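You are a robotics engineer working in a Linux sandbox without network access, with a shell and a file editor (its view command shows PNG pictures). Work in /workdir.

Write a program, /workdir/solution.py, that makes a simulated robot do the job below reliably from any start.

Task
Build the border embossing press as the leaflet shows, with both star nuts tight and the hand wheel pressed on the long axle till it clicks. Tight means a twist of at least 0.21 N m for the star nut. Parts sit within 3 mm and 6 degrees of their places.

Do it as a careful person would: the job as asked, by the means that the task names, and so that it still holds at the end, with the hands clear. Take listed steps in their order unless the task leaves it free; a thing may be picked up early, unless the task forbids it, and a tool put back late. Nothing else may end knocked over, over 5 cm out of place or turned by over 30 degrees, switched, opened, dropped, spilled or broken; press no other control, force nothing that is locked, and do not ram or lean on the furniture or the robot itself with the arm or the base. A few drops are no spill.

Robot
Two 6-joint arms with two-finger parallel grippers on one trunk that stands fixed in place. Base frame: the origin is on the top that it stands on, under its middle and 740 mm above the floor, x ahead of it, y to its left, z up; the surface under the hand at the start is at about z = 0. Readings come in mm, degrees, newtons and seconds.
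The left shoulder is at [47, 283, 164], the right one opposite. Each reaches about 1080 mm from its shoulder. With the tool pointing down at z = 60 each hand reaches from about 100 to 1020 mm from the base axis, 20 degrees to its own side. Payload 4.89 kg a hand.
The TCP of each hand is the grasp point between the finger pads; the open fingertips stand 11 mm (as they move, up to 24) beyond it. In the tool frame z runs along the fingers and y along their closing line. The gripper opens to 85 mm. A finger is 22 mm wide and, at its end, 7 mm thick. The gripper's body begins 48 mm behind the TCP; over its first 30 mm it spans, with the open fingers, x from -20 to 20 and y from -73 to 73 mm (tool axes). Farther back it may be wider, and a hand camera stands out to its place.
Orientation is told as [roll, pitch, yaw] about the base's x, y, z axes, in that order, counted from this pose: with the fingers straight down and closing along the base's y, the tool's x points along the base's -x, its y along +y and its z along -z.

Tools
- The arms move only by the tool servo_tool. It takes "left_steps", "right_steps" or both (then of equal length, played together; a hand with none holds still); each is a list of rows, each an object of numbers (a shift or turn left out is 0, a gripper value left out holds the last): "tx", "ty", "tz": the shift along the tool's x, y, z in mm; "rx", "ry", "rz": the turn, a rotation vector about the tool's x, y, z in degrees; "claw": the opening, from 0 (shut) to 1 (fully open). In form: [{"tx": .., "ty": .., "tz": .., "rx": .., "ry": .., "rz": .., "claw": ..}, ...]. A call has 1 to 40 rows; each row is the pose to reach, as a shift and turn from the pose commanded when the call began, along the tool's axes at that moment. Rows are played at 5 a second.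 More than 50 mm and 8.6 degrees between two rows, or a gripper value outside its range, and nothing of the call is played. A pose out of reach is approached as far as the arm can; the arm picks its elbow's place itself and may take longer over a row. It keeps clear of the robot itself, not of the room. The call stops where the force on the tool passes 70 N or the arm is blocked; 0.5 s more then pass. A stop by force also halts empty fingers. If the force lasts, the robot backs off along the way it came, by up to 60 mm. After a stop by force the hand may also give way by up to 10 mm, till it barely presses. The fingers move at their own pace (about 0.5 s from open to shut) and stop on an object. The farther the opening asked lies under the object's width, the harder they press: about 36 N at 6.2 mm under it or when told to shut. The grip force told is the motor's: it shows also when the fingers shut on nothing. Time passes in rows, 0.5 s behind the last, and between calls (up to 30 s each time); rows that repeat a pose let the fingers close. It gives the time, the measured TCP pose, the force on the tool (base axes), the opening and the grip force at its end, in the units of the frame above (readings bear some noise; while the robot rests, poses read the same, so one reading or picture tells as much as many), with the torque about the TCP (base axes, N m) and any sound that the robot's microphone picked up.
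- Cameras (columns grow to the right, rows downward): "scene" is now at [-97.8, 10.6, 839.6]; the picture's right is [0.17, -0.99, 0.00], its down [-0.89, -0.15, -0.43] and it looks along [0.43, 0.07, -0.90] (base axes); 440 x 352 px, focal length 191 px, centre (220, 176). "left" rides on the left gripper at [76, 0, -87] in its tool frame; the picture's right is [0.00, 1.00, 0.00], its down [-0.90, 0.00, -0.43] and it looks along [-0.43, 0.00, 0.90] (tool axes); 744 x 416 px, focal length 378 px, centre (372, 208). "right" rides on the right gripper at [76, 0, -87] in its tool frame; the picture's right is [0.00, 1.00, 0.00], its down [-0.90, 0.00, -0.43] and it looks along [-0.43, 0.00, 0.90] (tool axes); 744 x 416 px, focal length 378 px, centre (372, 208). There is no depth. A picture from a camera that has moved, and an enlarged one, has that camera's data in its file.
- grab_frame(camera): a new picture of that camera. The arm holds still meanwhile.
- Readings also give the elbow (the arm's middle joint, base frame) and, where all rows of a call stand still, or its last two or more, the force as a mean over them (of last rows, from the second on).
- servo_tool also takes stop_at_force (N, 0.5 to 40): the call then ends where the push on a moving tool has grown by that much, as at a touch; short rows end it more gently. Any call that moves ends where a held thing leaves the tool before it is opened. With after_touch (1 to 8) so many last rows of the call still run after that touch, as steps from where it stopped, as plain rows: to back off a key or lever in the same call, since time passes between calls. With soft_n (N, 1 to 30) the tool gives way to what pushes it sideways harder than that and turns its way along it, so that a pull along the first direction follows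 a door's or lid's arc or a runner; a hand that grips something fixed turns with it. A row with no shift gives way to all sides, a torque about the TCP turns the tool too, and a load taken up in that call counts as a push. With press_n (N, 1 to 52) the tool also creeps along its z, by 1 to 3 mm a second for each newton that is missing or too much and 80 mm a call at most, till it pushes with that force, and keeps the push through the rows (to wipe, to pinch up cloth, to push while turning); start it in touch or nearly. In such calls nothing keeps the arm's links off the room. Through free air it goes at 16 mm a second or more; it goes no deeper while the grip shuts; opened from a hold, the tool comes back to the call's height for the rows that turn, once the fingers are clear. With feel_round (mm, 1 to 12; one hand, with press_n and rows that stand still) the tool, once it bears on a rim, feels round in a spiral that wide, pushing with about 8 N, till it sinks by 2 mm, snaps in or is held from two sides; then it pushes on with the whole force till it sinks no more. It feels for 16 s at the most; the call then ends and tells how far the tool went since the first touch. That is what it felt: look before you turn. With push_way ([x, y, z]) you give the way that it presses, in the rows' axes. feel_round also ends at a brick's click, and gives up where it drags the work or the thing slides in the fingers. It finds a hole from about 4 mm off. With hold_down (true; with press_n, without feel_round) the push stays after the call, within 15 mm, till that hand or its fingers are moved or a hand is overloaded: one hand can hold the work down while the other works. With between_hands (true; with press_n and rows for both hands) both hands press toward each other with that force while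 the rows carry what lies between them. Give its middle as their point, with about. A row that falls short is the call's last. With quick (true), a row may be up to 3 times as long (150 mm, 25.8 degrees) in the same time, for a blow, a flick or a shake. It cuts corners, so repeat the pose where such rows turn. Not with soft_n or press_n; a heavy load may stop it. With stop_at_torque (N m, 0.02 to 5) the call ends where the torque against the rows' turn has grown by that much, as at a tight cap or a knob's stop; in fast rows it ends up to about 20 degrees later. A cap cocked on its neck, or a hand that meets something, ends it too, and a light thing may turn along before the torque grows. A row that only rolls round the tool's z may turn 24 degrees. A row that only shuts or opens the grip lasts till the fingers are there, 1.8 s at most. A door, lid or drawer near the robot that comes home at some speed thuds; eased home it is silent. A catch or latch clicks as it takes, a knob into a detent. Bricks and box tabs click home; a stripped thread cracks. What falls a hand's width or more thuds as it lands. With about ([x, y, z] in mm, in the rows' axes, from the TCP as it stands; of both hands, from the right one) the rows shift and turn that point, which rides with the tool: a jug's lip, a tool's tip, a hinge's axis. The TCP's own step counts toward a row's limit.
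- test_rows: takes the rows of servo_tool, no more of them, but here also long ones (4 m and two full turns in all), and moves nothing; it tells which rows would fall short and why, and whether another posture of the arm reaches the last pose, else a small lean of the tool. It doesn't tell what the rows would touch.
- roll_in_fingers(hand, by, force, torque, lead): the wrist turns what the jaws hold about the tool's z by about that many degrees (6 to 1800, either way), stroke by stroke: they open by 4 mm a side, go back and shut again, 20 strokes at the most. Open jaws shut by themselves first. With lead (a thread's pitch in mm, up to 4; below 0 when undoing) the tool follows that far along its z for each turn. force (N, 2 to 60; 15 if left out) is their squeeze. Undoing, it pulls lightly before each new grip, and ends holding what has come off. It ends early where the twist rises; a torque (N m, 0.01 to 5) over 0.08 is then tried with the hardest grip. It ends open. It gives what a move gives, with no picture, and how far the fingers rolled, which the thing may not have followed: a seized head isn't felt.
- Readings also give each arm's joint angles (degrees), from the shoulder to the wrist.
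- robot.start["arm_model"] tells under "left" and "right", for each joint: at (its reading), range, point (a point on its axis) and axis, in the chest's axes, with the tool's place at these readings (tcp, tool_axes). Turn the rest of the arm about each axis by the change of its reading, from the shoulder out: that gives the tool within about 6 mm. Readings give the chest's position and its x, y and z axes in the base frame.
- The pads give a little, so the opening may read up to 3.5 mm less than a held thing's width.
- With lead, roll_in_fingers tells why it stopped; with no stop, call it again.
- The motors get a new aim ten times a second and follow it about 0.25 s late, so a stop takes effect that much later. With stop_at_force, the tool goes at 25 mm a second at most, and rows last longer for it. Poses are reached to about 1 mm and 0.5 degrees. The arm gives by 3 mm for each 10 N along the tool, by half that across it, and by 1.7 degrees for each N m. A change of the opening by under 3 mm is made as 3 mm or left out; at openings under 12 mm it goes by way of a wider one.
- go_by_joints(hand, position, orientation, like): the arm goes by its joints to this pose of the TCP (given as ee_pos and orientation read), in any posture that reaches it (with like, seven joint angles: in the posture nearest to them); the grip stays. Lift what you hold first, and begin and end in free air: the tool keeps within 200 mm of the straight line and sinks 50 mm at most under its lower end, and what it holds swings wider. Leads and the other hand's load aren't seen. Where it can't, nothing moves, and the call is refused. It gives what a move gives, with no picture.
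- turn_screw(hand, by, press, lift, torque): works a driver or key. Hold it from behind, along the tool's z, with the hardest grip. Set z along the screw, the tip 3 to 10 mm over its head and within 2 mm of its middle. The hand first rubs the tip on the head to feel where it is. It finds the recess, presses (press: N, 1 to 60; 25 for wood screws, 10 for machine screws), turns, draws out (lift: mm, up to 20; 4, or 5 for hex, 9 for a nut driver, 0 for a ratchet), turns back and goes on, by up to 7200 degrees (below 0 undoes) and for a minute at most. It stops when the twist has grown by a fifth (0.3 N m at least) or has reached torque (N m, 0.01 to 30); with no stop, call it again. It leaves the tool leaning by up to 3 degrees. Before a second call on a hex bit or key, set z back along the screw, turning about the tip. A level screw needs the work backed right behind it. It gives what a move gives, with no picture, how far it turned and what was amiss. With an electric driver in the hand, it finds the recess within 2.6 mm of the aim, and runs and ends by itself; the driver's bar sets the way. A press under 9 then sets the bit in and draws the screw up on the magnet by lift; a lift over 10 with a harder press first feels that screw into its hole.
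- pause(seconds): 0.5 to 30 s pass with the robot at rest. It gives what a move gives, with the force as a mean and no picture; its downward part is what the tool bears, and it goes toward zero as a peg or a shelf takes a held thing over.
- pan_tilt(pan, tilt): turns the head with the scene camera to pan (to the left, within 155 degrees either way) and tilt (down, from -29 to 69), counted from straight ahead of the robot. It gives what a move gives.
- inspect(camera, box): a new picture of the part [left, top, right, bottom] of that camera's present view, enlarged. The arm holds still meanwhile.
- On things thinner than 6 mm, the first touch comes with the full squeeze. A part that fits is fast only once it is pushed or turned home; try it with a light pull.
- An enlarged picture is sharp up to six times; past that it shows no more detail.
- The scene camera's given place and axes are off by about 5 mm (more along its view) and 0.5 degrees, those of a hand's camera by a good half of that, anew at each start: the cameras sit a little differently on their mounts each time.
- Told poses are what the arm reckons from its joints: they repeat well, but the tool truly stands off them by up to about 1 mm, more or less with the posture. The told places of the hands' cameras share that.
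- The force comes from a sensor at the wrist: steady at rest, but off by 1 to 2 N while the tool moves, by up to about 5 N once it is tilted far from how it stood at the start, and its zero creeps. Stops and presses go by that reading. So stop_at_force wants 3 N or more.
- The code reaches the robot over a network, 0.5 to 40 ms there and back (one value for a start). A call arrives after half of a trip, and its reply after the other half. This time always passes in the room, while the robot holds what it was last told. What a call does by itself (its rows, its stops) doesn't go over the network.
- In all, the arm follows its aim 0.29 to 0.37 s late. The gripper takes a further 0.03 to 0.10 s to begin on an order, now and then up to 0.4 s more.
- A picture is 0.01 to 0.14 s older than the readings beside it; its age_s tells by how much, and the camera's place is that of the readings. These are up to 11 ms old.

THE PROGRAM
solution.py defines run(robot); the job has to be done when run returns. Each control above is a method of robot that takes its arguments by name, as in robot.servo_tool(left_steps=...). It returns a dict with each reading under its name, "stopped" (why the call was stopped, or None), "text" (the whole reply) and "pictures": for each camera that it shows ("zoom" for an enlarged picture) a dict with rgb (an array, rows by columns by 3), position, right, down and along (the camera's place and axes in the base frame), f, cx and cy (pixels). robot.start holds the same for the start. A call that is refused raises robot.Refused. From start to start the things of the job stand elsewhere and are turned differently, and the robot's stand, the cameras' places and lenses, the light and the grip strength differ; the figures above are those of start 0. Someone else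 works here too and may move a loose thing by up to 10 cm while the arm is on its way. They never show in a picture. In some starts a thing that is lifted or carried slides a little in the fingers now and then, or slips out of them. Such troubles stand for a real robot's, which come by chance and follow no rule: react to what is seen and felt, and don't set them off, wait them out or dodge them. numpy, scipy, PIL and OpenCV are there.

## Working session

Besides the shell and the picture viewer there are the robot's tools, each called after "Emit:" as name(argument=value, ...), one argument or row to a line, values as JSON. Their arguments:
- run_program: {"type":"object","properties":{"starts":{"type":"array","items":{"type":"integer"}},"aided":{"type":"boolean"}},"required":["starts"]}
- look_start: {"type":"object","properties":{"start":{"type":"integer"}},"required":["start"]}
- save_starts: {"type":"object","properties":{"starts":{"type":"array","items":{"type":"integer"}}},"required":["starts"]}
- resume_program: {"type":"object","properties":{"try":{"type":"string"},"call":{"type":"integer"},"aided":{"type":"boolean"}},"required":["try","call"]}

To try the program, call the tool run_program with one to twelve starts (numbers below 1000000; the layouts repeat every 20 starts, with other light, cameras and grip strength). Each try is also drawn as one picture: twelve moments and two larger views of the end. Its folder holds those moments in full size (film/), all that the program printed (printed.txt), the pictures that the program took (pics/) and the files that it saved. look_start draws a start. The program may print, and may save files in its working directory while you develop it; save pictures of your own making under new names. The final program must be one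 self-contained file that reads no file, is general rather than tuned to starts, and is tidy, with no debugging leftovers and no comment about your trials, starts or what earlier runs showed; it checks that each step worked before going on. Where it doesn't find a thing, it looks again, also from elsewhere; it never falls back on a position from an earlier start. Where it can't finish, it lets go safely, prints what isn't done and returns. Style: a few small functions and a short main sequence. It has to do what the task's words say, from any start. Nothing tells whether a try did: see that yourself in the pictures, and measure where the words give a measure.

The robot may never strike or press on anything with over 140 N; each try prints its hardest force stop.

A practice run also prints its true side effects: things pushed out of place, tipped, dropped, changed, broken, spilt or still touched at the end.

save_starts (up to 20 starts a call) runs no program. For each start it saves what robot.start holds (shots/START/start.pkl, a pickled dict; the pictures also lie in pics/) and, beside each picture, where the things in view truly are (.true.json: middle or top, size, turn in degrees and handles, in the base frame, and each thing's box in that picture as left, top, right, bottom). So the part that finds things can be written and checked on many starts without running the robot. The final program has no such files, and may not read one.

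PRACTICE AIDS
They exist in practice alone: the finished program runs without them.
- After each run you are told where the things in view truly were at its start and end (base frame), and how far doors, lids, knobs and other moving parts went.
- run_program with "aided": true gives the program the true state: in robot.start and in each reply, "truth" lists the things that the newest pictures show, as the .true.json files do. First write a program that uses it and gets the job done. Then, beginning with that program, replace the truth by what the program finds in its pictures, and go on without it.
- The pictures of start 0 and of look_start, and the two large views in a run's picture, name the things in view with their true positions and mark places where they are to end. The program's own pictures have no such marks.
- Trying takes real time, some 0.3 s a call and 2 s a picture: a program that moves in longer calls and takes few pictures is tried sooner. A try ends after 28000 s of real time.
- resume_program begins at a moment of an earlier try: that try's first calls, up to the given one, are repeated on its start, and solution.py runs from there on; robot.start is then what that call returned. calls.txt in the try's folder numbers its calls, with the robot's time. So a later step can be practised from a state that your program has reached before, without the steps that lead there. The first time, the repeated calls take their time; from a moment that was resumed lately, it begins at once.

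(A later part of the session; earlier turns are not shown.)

```bash
cd /workdir && cp solution.py dev/final_v2.py && sed -n 1,520p solution.py
```

```text
"""Builds the border embossing press with two arms and their hand cameras.

Every part has a model of its shape, which is fitted to the edges in the pictures. The parts are built in one by
one in the leaflet's order (SEATS); each is measured in the fingers before it goes in and looked at again once it
is let go. A part that has slipped or been moved is searched for and taken anew.

Lengths are in mm, angles in degrees, and a pose is a 4 x 4 matrix in the base frame.
"""
import collections
import functools
import heapq
import itertools
from typing import NamedTuple

import cv2
import numpy as np
from scipy.optimize import least_squares
from scipy.spatial import ConvexHull, KDTree
from scipy.spatial.transform import Rotation

X, Y, Z = np.eye(3)


class Trouble(Exception):
    """A step did not go as planned."""


# ---------------------------------------------------------------- poses

def unit(v):
    v = np.asarray(v, float)
    return v / (np.linalg.norm(v, axis=-1, keepdims=True) + 1e-12)


def turn(vector):
    """The rotation matrix of a rotation vector."""
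    return cv2.Rodrigues(np.radians(np.asarray(vector, float)))[0]


def turn_vector(rotation):
    return Rotation.from_matrix(rotation).as_rotvec(degrees=True)


def angle(a, b):
    return np.degrees(np.arccos(np.clip(unit(a) @ unit(b), -1, 1)))


def swing(a, b):
    """The least rotation that takes direction a to direction b."""
    axis = np.cross(unit(a), unit(b))
    if np.linalg.norm(axis) < 1e-6:
        axis = np.cross(a, X if abs(unit(a)[0]) < 0.9 else Y)
    return turn(unit(axis) * angle(a, b))


def from_line(points, a, b):
    """The least distance of the points from the stretch between a and b."""
    along = np.clip((points - a) @ (b - a) / ((b - a) @ (b - a)), 0, 1)
    return np.linalg.norm(points - a - along[:, None] * (b - a), axis=1).min()


def pose(position=(0, 0, 0), rotation=np.eye(3)):
    result = np.eye(4)
    result[:3, :3], result[:3, 3] = rotation, position
    return result


def inv(p):
    return pose(-p[:3, :3].T @ p[:3, 3], p[:3, :3].T)


def apply(p, points):
    return np.asarray(points, float) @ p[:3, :3].T + p[:3, 3]


def shifted(p, by):
    return pose(p[:3, 3] + by, p[:3, :3])


def backed(tool, by):
    """The tool's pose, drawn back along its fingers."""
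    return shifted(tool, -by * tool[:3, 2])


def difference(a, b):
    """The shift and the turn (base axes) that lead from pose a to pose b."""
    return np.r_[b[:3, 3] - a[:3, 3], turn_vector(b[:3, :3] @ a[:3, :3].T)]


def nudged(p, by):
    """The pose after a shift and a turn, given as by difference()."""
    return pose(p[:3, 3] + by[:3], turn(by[3:]) @ p[:3, :3])


# ---------------------------------------------------------------- shapes

class Solid:
    """A shape made of convex pieces, with sample points along its edges and printed or drilled marks."""

    def __init__(self, pieces, marks=(), step=1.5):
        self.pieces = [np.asarray(piece, float) for piece in pieces]
        hulls = [ConvexHull(piece) for piece in self.pieces]
        self.planes = [np.unique(hull.equations.round(5), axis=0) for hull in hulls]
        self.corners = np.vstack(self.pieces)
        self.radius = np.linalg.norm(self.corners, axis=1).max()
        self.bounds = self.corners.min(axis=0), self.corners.max(axis=0)
        self.step = step
        self.lines = [line for hull in hulls for line in self.hull_edges(hull)]
        self.lines += [(a, b, n, n) for ring, n in marks for a, b in zip(ring, np.roll(ring, 1, 0))]

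    @staticmethod
    def hull_edges(hull):
        """The edges of a convex piece: both ends and both face normals."""
        for i, neighbours in enumerate(hull.neighbors):
            for k, j in enumerate(neighbours):
                n1, n2 = hull.equations[i, :3], hull.equations[j, :3]
                if j > i and n1 @ n2 < 0.9999:
                    a, b = hull.points[np.delete(hull.simplices[i], k)]
                    yield a, b, n1, n2

    def edges(self):
        """Points on the outer edges: place, direction, both face normals, length, and whether sharp."""
        rows = []
        for a, b, n1, n2 in self.lines:
            length = np.linalg.norm(b - a)
            count = max(1, round(length / self.step))
            rows += [np.r_[a + (b - a) * (i + 0.5) / count, (b - a) / length, n1, n2, length / count]
                     for i in range(count)]
        point, along, n1, n2, length = np.split(np.array(rows), [3, 6, 9, 12], axis=1)
        bend = np.sum(n1 * n2, axis=1, keepdims=True)
        beyond = [point + 0.2 * unit(a - b * bend) - 0.02 * b for a, b in ((n1, n2), (n2, n1))]
        outer = (bend[:, 0] > 0.9999) | ((self.clearance(beyond[0]) > 0) & (self.clearance(beyond[1]) > 0))
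        sharp = (bend[:, 0] < 0.8) | (bend[:, 0] > 0.9999)
        return [v[outer] for v in (point, along, n1, n2, length[:, 0], sharp)]

    def inside(self):
        """Points spread through the shape."""
        points = box(*(np.linspace(low, high, 14)[1:-1] for low, high in zip(*self.bounds)))
        return points[self.clearance(points) < 0]

    def clearance(self, points):
        """A lower bound of each point's distance from the shape; negative inside."""
        return np.min([(points @ e[:, :3].T + e[:, 3]).max(axis=1) for e in self.planes], axis=0)

    def nearest(self, points, enough):
        """The clearance of the nearest of many points, up to enough."""
        points = points[np.all((points > self.bounds[0] - enough) & (points < self.bounds[1] + enough), axis=1)]
        return min(enough, self.clearance(points).min()) if len(points) else enough

    def hides(self, points, eye):
        """Which of the points this shape hides from the eye."""
        behind = np.zeros(len(points), bool)
        for e in self.planes:
            near, far = points @ e[:, :3].T + e[:, 3] + 0.02, e[:, :3] @ eye + e[:, 3] + 0.02
            cut = near / (near - far + 1e-12)
            enter = np.where(near > far, cut, 0).max(axis=1).clip(0)
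            leave = np.where(near > far, 1, cut).min(axis=1)
            behind |= enter < leave
        return behind


def hidden(points, eye, things):
    """Which of the points the things, as (solid, pose), hide from the eye."""
    return np.any([solid.hides(apply(inv(place), points), apply(inv(place), eye)) for solid, place in things], axis=0)


def apart(solid, place, obstacles, enough=12):
    """The least distance of a placed solid from the obstacles, up to enough."""
    corners, least = apply(place, solid.corners), enough
    low, high = corners.min(axis=0) - enough, corners.max(axis=0) + enough
    for other, where in obstacles:
        theirs = apply(where, other.corners)
        if np.all(theirs.min(axis=0) < high) and np.all(theirs.max(axis=0) > low):
            between = inv(where) @ place
            least = min(least, other.nearest(apply(between, solid.edges[0]), least),
                        solid.nearest(apply(inv(between), other.edges[0]), least))
    return least


def distance(solid, place, obstacles, enough=12):
    """The least distance of a placed solid from the table and the obstacles, up to enough."""
    return min(apply(place, solid.corners)[:, 2].min(), apart(solid, place, obstacles, enough))


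def box(xs, ys, zs):
    """All the points with these coordinates."""
    return np.array(list(itertools.product(xs, ys, zs)), float)


def both(value):
    return -value, value


def circle(radius, centre=(0, 0, 0), axis=Z, sides=24):
    a = np.arange(sides) * 2 * np.pi / sides
    return radius * np.c_[np.cos(a), np.sin(a), 0 * a] @ swing(Z, axis).T + centre


def cylinder(radius, start, end, sides=24):
    axis = np.subtract(end, start)
    return np.vstack([circle(radius, centre, axis, sides) for centre in (start, end)])


# ---------------------------------------------------------------- the parts of the press

def star(points, outer, inner, half_heights, axis=Z):
    """The convex pieces of a knob with so many points."""
    tips, dips = circle(outer, sides=points), circle(inner, sides=2 * points)[1::2]
    return [np.array([p + z * Z for p in (0 * Z, dips[k - 1], tips[k], dips[k]) for z in half_heights])
            @ swing(Z, axis).T for k in range(points)]


def block_shape(height, grooved):
    """A bearing block: four flanges, and a half bore in the top (1) or bottom (-1) faces named."""
    def section(x):
        dip = np.sqrt(max(5.4 ** 2 - x ** 2, 0))
        return [(x, y, s * (height / 2 - dip * (s in grooved))) for y in both(10.5) for s in both(1)]

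    xs = np.r_[11.55, 5.4 * np.cos(np.linspace(0, np.pi, 6)), -11.55]
    flanges = [box((11.55 * i, 17 * i), (7.5 * j, 10.5 * j), both(height / 2)) for i in both(1) for j in both(1)]
    return Solid([section(a) + section(b) for a, b in zip(xs, xs[1:])] + flanges)


def roller_shape(right_axle):
    return Solid([cylinder(14.5, -28.1 * Y, 28.1 * Y), cylinder(7.9, -42.3 * Y, 42.3 * Y),
                  cylinder(4.7, -right_axle * Y, 64 * Y)], step=3)


def rounded_slab(half_x, half_y, height, radius):
    quarter = circle(1, sides=12)[:4, :2]
    return np.unique(np.vstack([box(both(half_x - radius * (1 - out * x)), both(half_y - radius * (1 - out * y)),
                                    (radius * (1 - up), height - radius * (1 - up)))
                                for out, up in quarter for x, y in quarter]).round(6), axis=0)


def frame_shape():
    """The frame: a slab with two slotted side walls, their studs, and two sockets for the trays."""
    pieces = [rounded_slab(80.6, 75.4, 17.6, 3.7)]
    for j in both(1):
        wall, stud = (46.6 * j, 59.9 * j), j * STUD
        pieces += [box((12.2 * i, 28 * i), wall, (17, 101.8)) for i in both(1)]
        pieces += [box(both(12.2), wall, (17, 30)), cylinder(4, stud + 101 * Z, stud + 121.3 * Z, 16)]
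        pieces += [box((a * j, (a + 4) * j), both(22.5), (17, 26.9)) for a in (33.8, 62.7)]
        pieces += [box((33.8 * j, 66.7 * j), (18.5 * i, 22.5 * i), (17, 26.9)) for i in both(1)]
    return Solid(pieces, [(TRIANGLE, Z)], step=3)


def tray_shape():
    lips = [box(both(30), (26.35 * j, 29 * j), (17, 25.15)) for j in both(1)]
    return Solid([box(both(30), both(29), (13.45, 17)), box(both(12), both(17.85), (-25.15, 13.45))] + lips, step=2)


def plate_shape():
    holes = [(circle(4.7, j * STUD + 4 * k * Z), k * Z) for j in both(1) for k in both(1)]
    return Solid([box(both(29), both(66.1), both(4))], holes, step=2.5)


def nut_shape():
    return Solid(star(7, 15, 12.9, (-2.5, 8)) + [cylinder(8.5, -8 * Z, -2.5 * Z)],
                 [(circle(4.3, 8 * k * Z), k * Z) for k in both(1)])


def wheel_shape():
    return Solid([piece @ turn(15 * Y) for piece in star(12, 24.15, 22.6, both(10.7), Y)],
                 [(circle(5.15, 10.7 * Y, Y), Y)], step=2)


def leaflet_shape(length):
    """The leaflet, which stands like a tent."""
    return Solid([[(x, y, z) for x, z in ((-96.5, 0), (96.5, 0), (0, 265)) for y in both(length / 2)]], step=8)


def turns(axis, count):
    """So many rotations, evenly spaced round an axis."""
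    return [turn(axis * 360 * k / count) for k in range(count)]


class Kind:
    """A sort of part, described in the way round that it sits in the press."""

    def __init__(self, name, colour, solid, alike, grips, spin=None):
        self.name, self.colour, self.solid = name, colour, solid
        self.alike = [pose(rotation=r) for r in alike]  # the turns that leave it looking the same
        self.grips = grips                              # (closing line, middle, width)
        self.spin = spin                                # the axis about which its turn in the press is free

    def spun_like(self, place, like):
        """The pose, with its free turn taken from another one."""
        if self.spin is None:
            return place
        return pose(place[:3, 3], swing(like[:3, :3] @ self.spin, place[:3, :3] @ self.spin) @ like[:3, :3])


STUD = np.array([20.05, 53.15, 0])
TRIANGLE = np.array([(-43.8, -50.3, 17.6), (-69.4, -63.9, 17.6), (-69.4, -36.8, 17.6)])  # marks the wheel's side
BLOCK_GRIPS = [(Y, 0 * Z, 21), (X, 0 * Z, 34)]
HALF_TURN, EITHER_WAY_UP = turns(Z, 2), [a @ b for a in turns(Z, 2) for b in turns(X, 2)]
BRASS = Kind("brass block", "yellow", block_shape(16, [1]), HALF_TURN, BLOCK_GRIPS + [(Z, 0 * Z, 16)])
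WHITE = Kind("white block", "pale", block_shape(30, [1, -1]), EITHER_WAY_UP, BLOCK_GRIPS + [(Z, 0 * Z, 30)])
BLACK = Kind("black block", "dark", block_shape(26, [-1]), HALF_TURN, BLOCK_GRIPS + [(Z, 0 * Z, 26)])
RUBBER = Kind("rubber roller", "dark", roller_shape(82), turns(Y, 24), [(X, 0 * Z, 29)], Y)
PATTERN = Kind("pattern roller", "yellow", roller_shape(64), [a @ b for a in HALF_TURN for b in turns(Y, 24)],
               [(X, 0 * Z, 29)], Y)
TRAY = Kind("feed tray", "pale", tray_shape(), HALF_TURN, [(Y, 19 * Z, 58), (X, 15 * Z, 60), (X, -6 * Z, 24),
                                                           (Y, -6 * Z, 36)])
PLATE = Kind("top plate", "pink", plate_shape(), HALF_TURN, [(X, 0 * Z, 58)])
NUT = Kind("star nut", "dark", nut_shape(), turns(Z, 7), [(X, 0.75 * X + 3 * Z, 28.5), (Y, 3 * Z, 29.2)], Z)
WHEEL = Kind("hand wheel", "pink", wheel_shape(), turns(Y, 12), [(X, 0 * Z, 46.7), (Y, 0 * Z, 21.4)], Y)
ROLLERS = RUBBER, PATTERN
THIN = TRAY, PLATE  # these are best held deep in the fingers
FRAME = frame_shape()
FRAME_KIND = Kind("frame", "pale", FRAME, HALF_TURN, [])
BOARD_TOP = 9
BOARD = Solid([box(both(165), both(390), (-BOARD_TOP, 0))], step=8)
BORDER = Solid([box(both(900), (0, 200), (0, 900))], step=300)  # of the space that the arms keep to


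# ---------------------------------------------------------------- fitting shapes to pictures

class Lens:
    """What has been found out about one hand's camera; all its views share it."""

    def __init__(self):
        self.mount = np.eye(4)   # how it truly sits, relative to where it is told to be
        self.blue = np.zeros(3)  # the board's colour in it


class View:
    """A picture with its camera's pose, and the hands' own parts that hide some of it."""

    def __init__(self, picture, lens, hand):
        axes = np.column_stack([picture[key] for key in ("right", "down", "along")])
        self.told = pose(picture["position"], Rotation.from_matrix(axes).as_matrix())
        self.shift = np.eye(4)  # a correction for this one picture
        self.focal, self.centre = picture["f"], np.array([picture["cx"], picture["cy"]]) - 0.5
        self.rgb = np.asarray(picture["rgb"])
        self.size = np.array(self.rgb.shape[1::-1])
        self.lens, self.hand = lens, list(hand)
        self.blurs = {}

    @property
    def camera(self):
        return self.shift @ self.told @ self.lens.mount

    @property
    def eye(self):
        return self.camera[:3, 3]

    def project(self, points):
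        local = apply(inv(self.camera), points)
        return self.centre + self.focal * local[..., :2] / np.maximum(local[..., 2:], 1)

    def shows(self, points, margin=2):
        pixels = self.project(points)
        return np.all((pixels > margin) & (pixels < self.size - 1 - margin), axis=-1)

    def sees(self, points, things):
        """Which of the points are in the picture and not behind the fingers or the things."""
        return self.shows(points) & ~hidden(points, self.eye, self.hand + list(things))

    def scale(self, point):
        """Pixels per mm at that point."""
        return self.focal / max(apply(inv(self.camera), point)[2], 1)

    def hues(self):
        """Warmth, greenness and brightness of each pixel."""
        red, green, blue = cv2.split(cv2.GaussianBlur(np.log(self.rgb.astype(np.float32) + 8), (0, 0), 1))
        return np.dstack([red - blue, green - (red + blue) / 2, (red + green + blue) / 3])

    def tones(self, blur):
        """The picture's logarithmic colours, blurred by about so many pixels."""
        blur = 0.7 * 1.5 ** round(np.log(max(blur, 0.7) / 0.7) / np.log(1.5))
        if blur not in self.blurs:
            self.blurs[blur] = cv2.GaussianBlur(np.log(self.rgb.astype(np.float32) + 25), (0, 0), blur)
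        return self.blurs[blur]

    def outline(self, things, grow=0):
        """A mask of the pixels that the things, as (solid, pose), cover."""
        mask = np.zeros(self.size[::-1], np.uint8)
        for solid, place in things:
            for piece in solid.pieces:
                points = apply(place, piece)
                if apply(inv(self.camera), points)[:, 2].min() > 5:
                    pixels = (self.project(points).clip(-20000, 20000) * 16).astype(np.int32)
                    cv2.fillConvexPoly(mask, cv2.convexHull(pixels), 1, shift=4)
        return cv2.dilate(mask, np.ones((2 * grow + 1,) * 2, np.uint8)) > 0


def sample(image, pixels):
    pixels = pixels.astype(np.float32)
    return cv2.remap(image, pixels[..., 0], pixels[..., 1], cv2.INTER_LINEAR, borderMode=cv2.BORDER_REPLICATE)


def visible_edges(view, solid, place, others=()):
    """The edge points in sight: place, direction, the outward way across the edge, and weight."""
    point, along, n1, n2, length, sharp = solid.edges
    eye = apply(inv(place), view.eye)
    sight = unit(eye - point)
    face1, face2 = np.sum(n1 * sight, axis=1), np.sum(n2 * sight, axis=1)
    rim = face1 * face2 <= 0
    across = np.cross(along, sight)
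    foreshortening = np.linalg.norm(across, axis=1)
    across = unit(across) * np.where(np.sum(across * (n1 + n2), axis=1) < 0, -1, 1)[:, None]
    world = apply(place, point)
    index = np.flatnonzero((rim | sharp & (face1 > 0.12) & (face2 > 0.12)) & (foreshortening > 0.25)
                           & view.shows(world))
    index = index[~solid.hides(point[index] + 0.1 * unit(n1 + n2)[index], eye)]
    for other, where in list(others) + view.hand:
        back = inv(where)
        index = index[~other.hides(apply(back, world[index]), apply(back, view.eye))]
    weight = length * foreshortening * np.where(rim, 1, 0.5)
    return world[index], along[index] @ place[:3, :3].T, across[index] @ place[:3, :3].T, weight[index]


def match_edges(view, solid, place, reach, others=()):
    """For each edge point in sight, how far across it the picture's edge lies and how clear that is."""
    point, along, across, weight = visible_edges(view, solid, place, others)
    if not len(point):
        return point, across, weight, weight, weight
    scale = view.scale(place[:3, 3])
    reach = max(reach, 2.5 / scale)
    tones = view.tones(reach * scale / 6)
    offsets = np.linspace(-reach, reach, 21)
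    line = point[:, None] + offsets[:, None] * across[:, None]
    profile = np.mean([sample(tones, view.project(line + k * along[:, None])) for k in (-0.5, 0, 0.5)], axis=0)
    slope = np.linalg.norm(profile[:, 2:] - profile[:, :-2], axis=2) * 2.5
    before, here, after = slope[:, :-2], slope[:, 1:-1], slope[:, 2:]
    clear = np.where((here >= before) & (here > after), here / (here + 0.15), 0)
    best = np.argmax(clear * np.exp(-(offsets[2:-2] / reach) ** 2), axis=1)
    before, here, after, clear = (v[np.arange(len(best)), best] for v in (before, here, after, clear))
    fine = ((after - before) / (4 * here - 2 * before - 2 * after + 1e-9)).clip(-0.5, 0.5)
    return point, across, offsets[2 + best] + fine * reach / 10, clear, weight


def edge_equations(view, solid, place, reach, others=()):
    """Weighted linear equations of the small move that brings a solid's edges onto the picture's."""
    point, across, miss, clear, weight = match_edges(view, solid, place, reach, others)
    weight = np.sqrt(weight * clear ** 2 / (1 + (3 * miss / max(reach, 0.6)) ** 2))
    return np.c_[across, np.radians(np.cross(point - place[:3, 3], across))] * weight[:, None], miss * weight


def refine(views, solid, place, others=(), reaches=(4, 3, 2, 2, 2, 1.3, 1.3, 0.8, 0.8), prior=None, firmness=None):
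    """Moves a pose till the solid's edges lie on the pictures'; firmness ties it to the prior pose."""
    for reach in reaches:
        equations = [edge_equations(view, solid, place, reach, others) for view in views]
        matrix = [e[0] for e in equations] + [np.diag([0.3] * 3 + [0.1] * 3)]
        target = [e[1] for e in equations] + [np.zeros(6)]
        if prior is not None:
            matrix.append(firmness)
            target.append(firmness @ difference(place, prior))
        place = nudged(place, np.linalg.lstsq(np.vstack(matrix), np.concatenate(target), rcond=None)[0])
    return place


def agreement(views, solid, place, others=()):
    """The share of the solid's edges in sight that the pictures show, and their length."""
    found = total = 0
    for view in views:
        _, _, miss, clear, weight = match_edges(view, solid, place, 1.2, others)
        slack = max(0.5, 0.8 / view.scale(place[:3, 3]))
        found += weight @ (np.minimum(1, clear / 0.5) ** 2 * np.exp(-(miss / slack) ** 2))
        total += weight.sum()
    return found / (total + 1e-9), total


# ---------------------------------------------------------------- searching pictures for a pose

class Match(NamedTuple):
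    """How well a kind of part fits the pictures in a pose."""
    quality: float
    kind: Kind = None
    pose: np.ndarray = None


NO_MATCH = Match(0)


def best_of(matches):
    return max(matches, key=lambda match: match.quality)


class Patch:
    """The edges around a point as one view shows them, sorted by direction, for trying out many poses."""

    BINS = 12

    def __init__(self, view, middle, radius, slack):
        self.view, self.middle, self.cell = view, middle, max(0.9, radius / 36)
        self.axes = swing(Z, middle - view.eye)
        self.half, span = int((1.3 * radius + slack) / self.cell) + 2, int(slack / self.cell)
        grid = np.mgrid[-self.half:self.half + 1, -self.half:self.half + 1].transpose(1, 2, 0) * self.cell
        tones = sample(view.tones(0.6 * self.cell * view.scale(middle)), view.project(middle + grid @ self.axes.T[:2]))
        du, dv = np.gradient(tones, axis=(0, 1))
        tensor = np.sum((du + 1j * dv) ** 2, axis=2)
        strength = np.abs(tensor) / (np.abs(tensor) + 0.04 ** 2)
        ways = np.arange(self.BINS)[:, None, None] * 2 * np.pi / self.BINS
        self.maps = (strength * np.exp(2.5 * (np.cos(np.angle(tensor) - ways) - 1))).astype(np.float32).ravel()
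        self.shifts = np.mgrid[-span:span + 1, -span:span + 1].reshape(2, -1).T
        self.limit = self.half - span

    def best_shift(self, solid, rotation):
        """How well the solid, turned so, fits at its best place, and the line of sight to that place."""
        point, _, across, weight = visible_edges(self.view, solid, pose(self.middle, rotation))
        sight, side = (point - self.view.eye) @ self.axes, 2 * self.half + 1
        flat = sight[:, :2] / sight[:, 2:] * np.linalg.norm(self.middle - self.view.eye) / self.cell
        u, v = (flat.round().astype(int).clip(-self.limit, self.limit) + self.half).T
        way = np.angle(across @ self.axes[:, 0] + 1j * (across @ self.axes[:, 1])) / np.pi * self.BINS
        index = (way.round().astype(int) % self.BINS * side + u) * side + v
        scores = weight @ (self.maps[index[:, None] + self.shifts @ (side, 1)] - 0.4)
        best = np.argmax(scores)
        return scores[best], unit(self.middle + self.axes[:, :2] @ self.shifts[best] * self.cell - self.view.eye)


def crossing(eyes, rays, near):
    """The point closest to the lines of sight."""
    across = [np.eye(3) - np.outer(ray, ray) for ray in rays] + [np.diag([1e-4, 1e-4, 0.02])]
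    return np.linalg.solve(sum(across), sum(m @ p for m, p in zip(across, [*eyes, near])))
```

Emit:
run_program(
  starts=[140,141,142,143,144,145,146,147,148,149],
)

```text
start 140: the program ran to its end; ended at 1435 s after 655 calls; force stops 0; side effects: none; picture: runs/045_start140/film.png
truly, at the start (base frame, mm): white block middle [269.0, -58.0, 24.0], turned -64.0 degrees; white block middle [283.0, -160.0, 24.0], turned 161.0 degrees; black block middle [223.0, 291.0, 22.0], turned 176.0 degrees; black block middle [200.0, -195.0, 22.0], turned 129.0 degrees; rubber roller middle [440.0, 256.0, 24.0], turned 180.0 degrees; pattern roller middle [370.0, 265.0, 24.0], turned -180.0 degrees; top plate middle [440.0, -175.0, 21.0], turned -90.0 degrees; feed tray middle [330.0, -286.0, 34.0], turned 6.0 degrees; feed tray middle [300.0, 384.0, 34.0], turned -19.0 degrees; hand wheel middle [251.0, -294.0, 32.0], turned -141.0 degrees; star nut middle [469.0, -44.0, 17.0], turned -40.0 degrees; press leaflet middle [624.0, 102.0, 133.0], turned -91.0 degrees; press frame middle [355.0, 50.0, 70.0], turned -90.0 degrees; teal ribbon reel middle [670.0, -450.0, 10.0], turned 90.0 degrees; blue project board middle [335.0, 50.0, 9.0], turned -90.0 degrees
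truly, at the end (base frame, mm): brass block middle [355.0, 104.0, 47.0], turned -90.0 degrees; brass block middle [355.0, -3.0, 47.0], turned 90.0 degrees; white block middle [355.0, 104.0, 70.0], turned -90.0 degrees; white block middle [355.0, -3.0, 70.0], turned 90.0 degrees; black block middle [355.0, 104.0, 98.0], turned -90.0 degrees; black block middle [355.0, -3.0, 98.0], turned 90.0 degrees; rubber roller middle [355.0, 43.0, 55.0], turned 0.0 degrees; pattern roller middle [355.0, 50.0, 85.0], turned -180.0 degrees; top plate middle [355.0, 51.0, 116.0], turned -90.0 degrees; feed tray middle [405.0, 50.0, 52.0], turned 90.0 degrees; feed tray middle [305.0, 50.0, 52.0], turned -90.0 degrees; hand wheel middle [355.0, -26.0, 55.0], turned 0.0 degrees; star nut middle [375.0, 104.0, 128.0], turned -52.0 degrees; star nut middle [335.0, -3.0, 128.0], turned 63.0 degrees; napkin middle [381.0, 611.0, 27.0], its own corners [[279.0, 717.0, 45.0], [317.0, 580.0, 0.0], [472.0, 515.0, 8.0], [531.0, 596.0, 15.0]], 23% lying open; gold ribbon reel middle [646.0, -554.0, 30.0], turned 90.0 degrees
Hitch: the feed tray has moved.
Hitch: the feed tray was not where it had been.
The press is built.

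start 141: the program ran to its end; ended at 1435 s after 649 calls; force stops 0; side effects: none; picture: runs/045_start141/film.png
truly, at the start (base frame, mm): brass block middle [290.0, 135.0, 17.0], turned -93.0 degrees; brass block middle [290.0, -135.0, 17.0], turned -87.0 degrees; white block middle [206.0, 149.0, 24.0], turned -37.0 degrees; white block middle [238.0, -125.0, 24.0], turned -40.0 degrees; black block middle [161.0, 231.0, 19.0], turned -84.0 degrees; rubber roller middle [440.0, 206.0, 24.0], turned 180.0 degrees; pattern roller middle [370.0, 215.0, 24.0], turned -180.0 degrees; top plate middle [440.0, -225.0, 21.0], turned -90.0 degrees; feed tray middle [360.0, -371.0, 34.0], turned 143.0 degrees; feed tray middle [436.0, 380.0, 34.0], turned 146.0 degrees; hand wheel middle [251.0, -344.0, 32.0], turned -141.0 degrees; star nut middle [370.0, -152.0, 17.0], turned -14.0 degrees; star nut middle [365.0, -268.0, 17.0], turned -95.0 degrees; press leaflet middle [633.0, -16.0, 133.0], turned -90.0 degrees; press frame middle [355.0, 0.0, 70.0], turned -90.0 degrees; teal ribbon reel middle [670.0, -500.0, 10.0], turned 90.0 degrees
truly, at the end (base frame, mm): brass block middle [355.0, 54.0, 47.0], turned -90.0 degrees; white block middle [355.0, 54.0, 70.0], turned -90.0 degrees; black block middle [355.0, 54.0, 98.0], turned 90.0 degrees; rubber roller middle [355.0, -8.0, 55.0], turned 0.0 degrees; pattern roller middle [355.0, 1.0, 85.0], turned 180.0 degrees; top plate middle [354.0, 0.0, 116.0], turned -90.0 degrees; feed tray middle [404.0, 0.0, 52.0], turned 90.0 degrees; feed tray middle [304.0, 0.0, 52.0], turned 90.0 degrees; hand wheel middle [355.0, -77.0, 55.0], turned 0.0 degrees; star nut middle [375.0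, 53.0, 128.0], turned -15.0 degrees; star nut middle [334.0, -53.0, 128.0], turned -110.0 degrees; napkin middle [381.0, 561.0, 27.0], its own corners [[279.0, 667.0, 45.0], [317.0, 530.0, 0.0], [472.0, 465.0, 8.0], [531.0, 546.0, 15.0]], 23% lying open; gold ribbon reel middle [646.0, -604.0, 30.0], turned 90.0 degrees; patterned paper pad middle [615.0, 640.0, 5.0], turned -83.0 degrees; pink ribbon reel middle [650.0, -600.0, 10.0], turned 90.0 degrees; teal ribbon reel middle [670.0, -500.0, 10.0], turned 90.0 degrees
The press is built.

start 142: the program ran to its end; ended at 1702 s after 736 calls; force stops 0; side effects: none; picture: runs/045_start142/film.png
truly, at the start (base frame, mm): brass block middle [522.0, 346.0, 11.0], turned 28.0 degrees; brass block middle [448.0, -277.0, 17.0], turned 7.0 degrees; white block middle [193.0, 227.0, 24.0], turned -49.0 degrees; white block middle [198.0, -68.0, 24.0], turned 49.0 degrees; black block middle [265.0, 261.0, 22.0], turned -17.0 degrees; black block middle [195.0, -169.0, 22.0], turned 53.0 degrees; rubber roller middle [440.0, 256.0, 24.0], turned 180.0 degrees; pattern roller middle [370.0, 265.0, 24.0], turned -180.0 degrees; top plate middle [440.0, -175.0, 21.0], turned -90.0 degrees; feed tray middle [356.0, -336.0, 34.0], turned -70.0 degrees; feed tray middle [331.0, 420.0, 34.0], turned 10.0 degrees; hand wheel middle [251.0, -294.0, 32.0], turned -141.0 degrees; star nut middle [425.0, -66.0, 17.0], turned 100.0 degrees; press leaflet middle [621.0, 71.0, 133.0], turned -91.0 degrees; napkin middle [381.0, 611.0, 27.0], its own corners [[279.0, 717.0, 45.0], [317.0, 580.0, 0.0], [472.0, 515.0, 8.0], [531.0, 596.0, 15.0]], 23% lying open; patterned paper pad middle [615.0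, 690.0, 5.0], turned -83.0 degrees
truly, at the end (base frame, mm): brass block middle [354.0, 104.0, 47.0], turned -90.0 degrees; white block middle [354.0, 104.0, 70.0], turned -90.0 degrees; white block middle [355.0, -2.0, 70.0], turned 90.0 degrees; black block middle [354.0, 104.0, 98.0], turned -90.0 degrees; black block middle [355.0, -3.0, 98.0], turned 90.0 degrees; rubber roller middle [354.0, 43.0, 55.0], turned 0.0 degrees; pattern roller middle [355.0, 51.0, 85.0], turned -180.0 degrees; top plate middle [354.0, 51.0, 116.0], turned -90.0 degrees; feed tray middle [305.0, 51.0, 52.0], turned -90.0 degrees; feed tray middle [404.0, 50.0, 52.0], turned -90.0 degrees; hand wheel middle [355.0, -26.0, 55.0], turned 0.0 degrees; star nut middle [374.0, 104.0, 128.0], turned 27.0 degrees; star nut middle [335.0, -3.0, 128.0], turned 59.0 degrees; napkin middle [381.0, 611.0, 27.0], its own corners [[279.0, 717.0, 45.0], [317.0, 580.0, 0.0], [472.0, 515.0, 8.0], [531.0, 596.0, 15.0]], 23% lying open; gold ribbon reel middle [646.0, -554.0, 30.0], turned 90.0 degrees; pink ribbon reel middle [650.0, -550.0, 10.0], turned 90.0 degrees
Hitch: the brass block has slipped.
The press is built.

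start 143: the program ran to its end; ended at 1419 s after 631 calls; force stops 0; side effects: none; picture: runs/045_start143/film.png
truly, at the start (base frame, mm): brass block middle [371.0, 363.0, 17.0], turned 33.0 degrees; brass block middle [394.0, -184.0, 17.0], turned 138.0 degrees; white block middle [302.0, 269.0, 24.0], turned -18.0 degrees; white block middle [237.0, -21.0, 24.0], turned 99.0 degrees; black block middle [282.0, -300.0, 19.0], turned -34.0 degrees; rubber roller middle [490.0, 306.0, 24.0], turned 180.0 degrees; pattern roller middle [420.0, 315.0, 24.0], turned -180.0 degrees; top plate middle [490.0, -125.0, 21.0], turned -90.0 degrees; feed tray middle [445.0, -245.0, 34.0], turned -90.0 degrees; feed tray middle [477.0, 444.0, 34.0], turned -132.0 degrees; hand wheel middle [301.0, -244.0, 32.0], turned -141.0 degrees; press leaflet middle [674.0, 98.0, 133.0], turned -88.0 degrees; napkin middle [431.0, 661.0, 27.0], its own corners [[329.0, 767.0, 45.0], [367.0, 630.0, 0.0], [522.0, 565.0, 8.0], [581.0, 646.0, 15.0]], 23% lying open; press frame middle [405.0, 100.0, 70.0], turned -90.0 degrees; blue project board middle [385.0, 100.0, 9.0], turned -90.0 degrees; patterned paper pad middle [665.0, 740.0, 5.0], turned -83.0 degrees
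truly, at the end (base frame, mm): brass block middle [405.0, 154.0, 47.0], turned 90.0 degrees; white block middle [404.0, 154.0, 70.0], turned -90.0 degrees; white block middle [404.0, 47.0, 70.0], turned 90.0 degrees; black block middle [404.0, 154.0, 98.0], turned -90.0 degrees; black block middle [404.0, 47.0, 98.0], turned -90.0 degrees; rubber roller middle [404.0, 92.0, 55.0], turned 0.0 degrees; pattern roller middle [403.0, 100.0, 85.0], turned 0.0 degrees; top plate middle [405.0, 101.0, 116.0], turned -90.0 degrees; feed tray middle [354.0, 100.0, 52.0], turned -90.0 degrees; feed tray middle [454.0, 101.0, 52.0], turned -90.0 degrees; hand wheel middle [404.0, 23.0, 55.0], turned 0.0 degrees; star nut middle [424.0, 153.0, 128.0], turned 44.0 degrees; star nut middle [384.0, 47.0, 128.0], turned 63.0 degrees; napkin middle [431.0, 661.0, 27.0], its own corners [[329.0, 767.0, 45.0], [367.0, 630.0, 0.0], [522.0, 565.0, 8.0], [581.0, 646.0, 15.0]], 23% lying open; gold ribbon reel middle [696.0, -504.0, 30.0], turned 90.0 degrees; pink ribbon reel middle [700.0, -500.0, 10.0], turned 90.0 degrees
The press is built.

start 144: the program ran to its end; ended at 1414 s after 648 calls; force stops 0; side effects: none; picture: runs/045_start144/film.png
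truly, at the start (base frame, mm): brass block middle [391.0, 375.0, 17.0], turned -172.0 degrees; white block middle [279.0, -117.0, 24.0], turned 101.0 degrees; white block middle [281.0, -190.0, 24.0], turned -176.0 degrees; black block middle [272.0, 252.0, 22.0], turned 135.0 degrees; black block middle [305.0, -301.0, 22.0], turned 22.0 degrees; rubber roller middle [490.0, 206.0, 24.0], turned 180.0 degrees; pattern roller middle [420.0, 215.0, 24.0], turned -180.0 degrees; top plate middle [490.0, -225.0, 21.0], turned -90.0 degrees; feed tray middle [497.0, -369.0, 34.0], turned 80.0 degrees; feed tray middle [497.0, 333.0, 34.0], turned -115.0 degrees; hand wheel middle [301.0, -344.0, 32.0], turned -141.0 degrees; teal ribbon reel middle [720.0, -500.0, 10.0], turned 90.0 degrees; press leaflet middle [677.0, -38.0, 133.0], turned -90.0 degrees; gold ribbon reel middle [696.0, -604.0, 30.0], turned 90.0 degrees; pink ribbon reel middle [700.0, -600.0, 10.0], turned 90.0 degrees; press frame middle [405.0, 0.0, 70.0], turned -90.0 degrees
truly, at the end (base frame, mm): brass block middle [404.0, 54.0, 47.0], turned 90.0 degrees; white block middle [405.0, 54.0, 70.0], turned 90.0 degrees; white block middle [405.0, -52.0, 70.0], turned 90.0 degrees; black block middle [405.0, 54.0, 98.0], turned 90.0 degrees; black block middle [405.0, -52.0, 98.0], turned 90.0 degrees; rubber roller middle [404.0, -7.0, 55.0], turned 0.0 degrees; pattern roller middle [405.0, 1.0, 85.0], turned 180.0 degrees; top plate middle [404.0, 1.0, 116.0], turned -90.0 degrees; feed tray middle [355.0, 1.0, 52.0], turned 90.0 degrees; feed tray middle [455.0, 1.0, 52.0], turned -90.0 degrees; hand wheel middle [405.0, -76.0, 55.0], turned 1.0 degrees; star nut middle [425.0, 53.0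, 128.0], turned 90.0 degrees; star nut middle [385.0, -53.0, 128.0], turned -118.0 degrees; napkin middle [430.0, 561.0, 27.0], its own corners [[329.0, 667.0, 45.0], [367.0, 530.0, 0.0], [522.0, 466.0, 8.0], [581.0, 547.0, 15.0]], 23% lying open; gold ribbon reel middle [696.0, -604.0, 30.0], turned 90.0 degrees; patterned paper pad middle [665.0, 640.0, 5.0], turned -83.0 degrees
Hitch: the star nut has slipped.
The press is built.

start 145: the program ran to its end; ended at 1462 s after 665 calls; force stops 0; side effects: none; picture: runs/045_start145/film.png
truly, at the start (base frame, mm): brass block middle [524.0, 389.0, 17.0], turned 110.0 degrees; brass block middle [358.0, -200.0, 17.0], turned -9.0 degrees; white block middle [216.0, 148.0, 20.0], turned 80.0 degrees; white block middle [232.0, -137.0, 24.0], turned 127.0 degrees; black block middle [298.0, 350.0, 22.0], turned 39.0 degrees; black block middle [206.0, -373.0, 11.0], turned -4.0 degrees; rubber roller middle [490.0, 206.0, 24.0], turned 180.0 degrees; pattern roller middle [420.0, 215.0, 24.0], turned -180.0 degrees; top plate middle [490.0, -225.0, 21.0], turned -90.0 degrees; feed tray middle [546.0, -360.0, 34.0], turned -179.0 degrees; feed tray middle [388.0, 333.0, 34.0], turned -23.0 degrees; hand wheel middle [301.0, -344.0, 32.0], turned -141.0 degrees; star nut middle [529.0, -62.0, 17.0], turned 28.0 degrees; press leaflet middle [665.0, -40.0, 133.0], turned -90.0 degrees; press frame middle [405.0, 0.0, 70.0], turned -90.0 degrees; blue project board middle [385.0, 0.0, 9.0], turned -90.0 degrees
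truly, at the end (base frame, mm): brass block middle [405.0, 54.0, 47.0], turned -90.0 degrees; white block middle [405.0, 54.0, 70.0], turned 90.0 degrees; white block middle [405.0, -53.0, 70.0], turned 90.0 degrees; black block middle [404.0, 54.0, 98.0], turned -90.0 degrees; black block middle [405.0, -53.0, 98.0], turned -90.0 degrees; rubber roller middle [405.0, -8.0, 55.0], turned 180.0 degrees; pattern roller middle [405.0, 1.0, 85.0], turned 180.0 degrees; top plate middle [404.0, 0.0, 116.0], turned -90.0 degrees; feed tray middle [354.0, 0.0, 52.0], turned -90.0 degrees; feed tray middle [454.0, 0.0, 52.0], turned -90.0 degrees; hand wheel middle [405.0, -77.0, 55.0], turned 180.0 degrees; star nut middle [424.0, 53.0, 128.0], turned -49.0 degrees; star nut middle [384.0, -53.0, 128.0], turned 163.0 degrees; napkin middle [430.0, 561.0, 27.0], its own corners [[329.0, 667.0, 45.0], [367.0, 530.0, 0.0], [522.0, 466.0, 8.0], [581.0, 547.0, 15.0]], 23% lying open; gold ribbon reel middle [696.0, -604.0, 30.0], turned 90.0 degrees
The press is built.

start 146: the program ran to its end; ended at 1502 s after 691 calls; force stops 0; side effects: none; picture: runs/045_start146/film.png
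truly, at the start (base frame, mm): brass block middle [345.0, 247.0, 17.0], turned 101.0 degrees; brass block middle [389.0, -198.0, 17.0], turned -20.0 degrees; white block middle [248.0, 215.0, 24.0], turned -106.0 degrees; white block middle [259.0, -62.0, 24.0], turned 76.0 degrees; black block middle [287.0, 339.0, 22.0], turned -126.0 degrees; black block middle [238.0, -399.0, 13.0], turned -140.0 degrees; rubber roller middle [490.0, 256.0, 24.0], turned 180.0 degrees; pattern roller middle [420.0, 265.0, 24.0], turned -180.0 degrees; top plate middle [490.0, -175.0, 21.0], turned -90.0 degrees; feed tray middle [399.0, -307.0, 34.0], turned -170.0 degrees; feed tray middle [495.0, 414.0, 34.0], turned 176.0 degrees; hand wheel middle [301.0, -294.0, 32.0], turned -141.0 degrees; star nut middle [528.0, -76.0, 17.0], turned 169.0 degrees; star nut middle [565.0, -217.0, 13.0], turned -108.0 degrees; press leaflet middle [672.0, 62.0, 133.0], turned -90.0 degrees; press frame middle [405.0, 50.0, 70.0], turned -90.0 degrees
truly, at the end (base frame, mm): brass block middle [404.0, 104.0, 47.0], turned 90.0 degrees; white block middle [404.0, 104.0, 70.0], turned -90.0 degrees; white block middle [404.0, -2.0, 70.0], turned 90.0 degrees; black block middle [404.0, 104.0, 98.0], turned -90.0 degrees; black block middle [405.0, -3.0, 98.0], turned 90.0 degrees; rubber roller middle [404.0, 43.0, 55.0], turned 0.0 degrees; pattern roller middle [404.0, 50.0, 85.0], turned -180.0 degrees; top plate middle [405.0, 51.0, 116.0], turned -90.0 degrees; feed tray middle [454.0, 50.0, 52.0], turned -90.0 degrees; feed tray middle [354.0, 50.0, 52.0], turned 90.0 degrees; hand wheel middle [405.0, -26.0, 55.0], turned 179.0 degrees; star nut middle [424.0, 103.0, 128.0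], turned 127.0 degrees; star nut middle [384.0, -3.0, 128.0], turned -38.0 degrees; napkin middle [430.0, 611.0, 27.0], its own corners [[329.0, 717.0, 45.0], [367.0, 580.0, 0.0], [522.0, 516.0, 8.0], [581.0, 597.0, 15.0]], 23% lying open; gold ribbon reel middle [696.0, -554.0, 30.0], turned 90.0 degrees; pink ribbon reel middle [700.0, -550.0, 10.0], turned 90.0 degrees
The press is built.

start 147: the program ran to its end; ended at 1436 s after 644 calls; force stops 0; side effects: none; picture: runs/045_start147/film.png
truly, at the start (base frame, mm): brass block middle [290.0, 335.0, 17.0], turned -93.0 degrees; brass block middle [324.0, -158.0, 17.0], turned 71.0 degrees; white block middle [219.0, 82.0, 24.0], turned 46.0 degrees; black block middle [188.0, -229.0, 13.0], turned 34.0 degrees; rubber roller middle [440.0, 406.0, 24.0], turned 180.0 degrees; pattern roller middle [370.0, 415.0, 24.0], turned -180.0 degrees; top plate middle [440.0, -25.0, 21.0], turned -90.0 degrees; feed tray middle [417.0, -182.0, 34.0], turned 95.0 degrees; feed tray middle [543.0, 521.0, 21.0], turned -79.0 degrees; hand wheel middle [251.0, -144.0, 32.0], turned -141.0 degrees; star nut middle [377.0, 87.0, 17.0], turned -157.0 degrees; star nut middle [328.0, -108.0, 17.0], turned 176.0 degrees; press frame middle [355.0, 200.0, 70.0], turned -90.0 degrees; press leaflet middle [619.0, 154.0, 133.0], turned -89.0 degrees; blue project board middle [335.0, 200.0, 9.0], turned -90.0 degrees; napkin middle [381.0, 761.0, 27.0], its own corners [[279.0, 867.0, 45.0], [317.0, 730.0, 0.0], [472.0, 665.0, 8.0], [531.0, 746.0, 15.0]], 23% lying open
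truly, at the end (base frame, mm): brass block middle [354.0, 254.0, 47.0], turned 90.0 degrees; white block middle [355.0, 147.0, 70.0], turned -90.0 degrees; white block middle [354.0, 254.0, 70.0], turned 90.0 degrees; black block middle [354.0, 254.0, 98.0], turned -90.0 degrees; black block middle [355.0, 147.0, 98.0], turned -89.0 degrees; rubber roller middle [355.0, 193.0, 55.0], turned 0.0 degrees; pattern roller middle [354.0, 201.0, 85.0], turned 1.0 degrees; top plate middle [355.0, 200.0, 116.0], turned -90.0 degrees; feed tray middle [304.0, 200.0, 52.0], turned 90.0 degrees; feed tray middle [404.0, 201.0, 52.0], turned -90.0 degrees; hand wheel middle [355.0, 124.0, 55.0], turned 0.0 degrees; star nut middle [374.0, 254.0, 128.0], turned 97.0 degrees; star nut middle [335.0, 147.0, 128.0], turned 156.0 degrees; gold ribbon reel middle [646.0, -404.0, 30.0], turned 90.0 degrees; napkin middle [381.0, 761.0, 27.0], its own corners [[279.0, 867.0, 45.0], [317.0, 730.0, 0.0], [472.0, 665.0, 8.0], [531.0, 746.0, 15.0]], 23% lying open; pink ribbon reel middle [650.0, -400.0, 10.0], turned 90.0 degrees
The press is built.

start 148: the program ran to its end; ended at 1428 s after 629 calls; force stops 0; side effects: none; picture: runs/045_start148/film.png
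truly, at the start (base frame, mm): brass block middle [350.0, 268.0, 17.0], turned 79.0 degrees; brass block middle [541.0, -207.0, 17.0], turned -51.0 degrees; white block middle [257.0, 346.0, 24.0], turned -118.0 degrees; white block middle [177.0, 274.0, 15.0], turned -6.0 degrees; black block middle [316.0, 452.0, 22.0], turned 29.0 degrees; black block middle [233.0, -94.0, 22.0], turned 23.0 degrees; rubber roller middle [490.0, 356.0, 24.0], turned 180.0 degrees; pattern roller middle [420.0, 365.0, 24.0], turned -180.0 degrees; top plate middle [490.0, -75.0, 21.0], turned -90.0 degrees; feed tray middle [427.0, -237.0, 34.0], turned -54.0 degrees; feed tray middle [379.0, 479.0, 34.0], turned -1.0 degrees; hand wheel middle [301.0, -194.0, 32.0], turned -141.0 degrees; star nut middle [527.0, 120.0, 17.0], turned -60.0 degrees; star nut middle [368.0, -161.0, 17.0], turned 43.0 degrees; press leaflet middle [671.0, 159.0, 133.0], turned -89.0 degrees; press frame middle [405.0, 150.0, 70.0], turned -90.0 degrees
truly, at the end (base frame, mm): brass block middle [405.0, 204.0, 47.0], turned 90.0 degrees; white block middle [404.0, 204.0, 70.0], turned -90.0 degrees; white block middle [405.0, 97.0, 70.0], turned -90.0 degrees; black block middle [405.0, 203.0, 98.0], turned -90.0 degrees; black block middle [405.0, 97.0, 98.0], turned 90.0 degrees; rubber roller middle [404.0, 142.0, 55.0], turned 0.0 degrees; pattern roller middle [405.0, 150.0, 85.0], turned -180.0 degrees; top plate middle [405.0, 150.0, 116.0], turned -90.0 degrees; feed tray middle [355.0, 150.0, 52.0], turned -90.0 degrees; feed tray middle [455.0, 150.0, 52.0], turned -90.0 degrees; hand wheel middle [405.0, 73.0, 55.0], turned 1.0 degrees; star nut middle [425.0, 203.0, 128.0], turned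 -57.0 degrees; star nut middle [385.0, 97.0, 128.0], turned 39.0 degrees; napkin middle [431.0, 711.0, 27.0], its own corners [[329.0, 817.0, 45.0], [367.0, 680.0, 0.0], [522.0, 615.0, 8.0], [581.0, 696.0, 15.0]], 23% lying open; gold ribbon reel middle [696.0, -454.0, 30.0], turned 90.0 degrees; pink ribbon reel middle [700.0, -450.0, 10.0], turned 90.0 degrees
The press is built.

start 149: the program ran to its end; ended at 1309 s after 612 calls; force stops 0; side effects: none; picture: runs/045_start149/film.png
truly, at the start (base frame, mm): brass block middle [538.0, 384.0, 17.0], turned -57.0 degrees; brass block middle [340.0, -85.0, 17.0], turned -87.0 degrees; white block middle [232.0, 165.0, 24.0], turned -102.0 degrees; white block middle [181.0, -66.0, 15.0], turned -90.0 degrees; black block middle [320.0, 296.0, 22.0], turned 6.0 degrees; black block middle [230.0, -182.0, 22.0], turned -49.0 degrees; rubber roller middle [490.0, 256.0, 24.0], turned 180.0 degrees; pattern roller middle [420.0, 265.0, 24.0], turned -180.0 degrees; top plate middle [490.0, -175.0, 21.0], turned -90.0 degrees; feed tray middle [523.0, -379.0, 21.0], turned 40.0 degrees; feed tray middle [424.0, 457.0, 30.0], turned 52.0 degrees; hand wheel middle [301.0, -294.0, 32.0], turned -141.0 degrees; star nut middle [392.0, -80.0, 17.0], turned -4.0 degrees; star nut middle [384.0, -230.0, 17.0], turned -166.0 degrees; press leaflet middle [669.0, 68.0, 133.0], turned -91.0 degrees; press frame middle [405.0, 50.0, 70.0], turned -90.0 degrees
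truly, at the end (base frame, mm): white block middle [404.0, 104.0, 70.0], turned -90.0 degrees; white block middle [404.0, -3.0, 70.0], turned -90.0 degrees; black block middle [404.0, 103.0, 98.0], turned 90.0 degrees; black block middle [404.0, -3.0, 98.0], turned -90.0 degrees; rubber roller middle [404.0, 42.0, 55.0], turned 0.0 degrees; pattern roller middle [404.0, 50.0, 85.0], turned -180.0 degrees; top plate middle [404.0, 50.0, 116.0], turned -90.0 degrees; feed tray middle [354.0, 50.0, 52.0], turned 90.0 degrees; feed tray middle [453.0, 50.0, 52.0], turned 90.0 degrees; hand wheel middle [404.0, -27.0, 55.0], turned 180.0 degrees; star nut middle [424.0, 103.0, 128.0], turned -51.0 degrees; star nut middle [384.0, -3.0, 128.0], turned -176.0 degrees; napkin middle [431.0, 611.0, 27.0], its own corners [[329.0, 717.0, 45.0], [367.0, 580.0, 0.0], [522.0, 515.0, 8.0], [581.0, 596.0, 15.0]], 23% lying open; gold ribbon reel middle [696.0, -554.0, 30.0], turned 90.0 degrees
The press is built.
```

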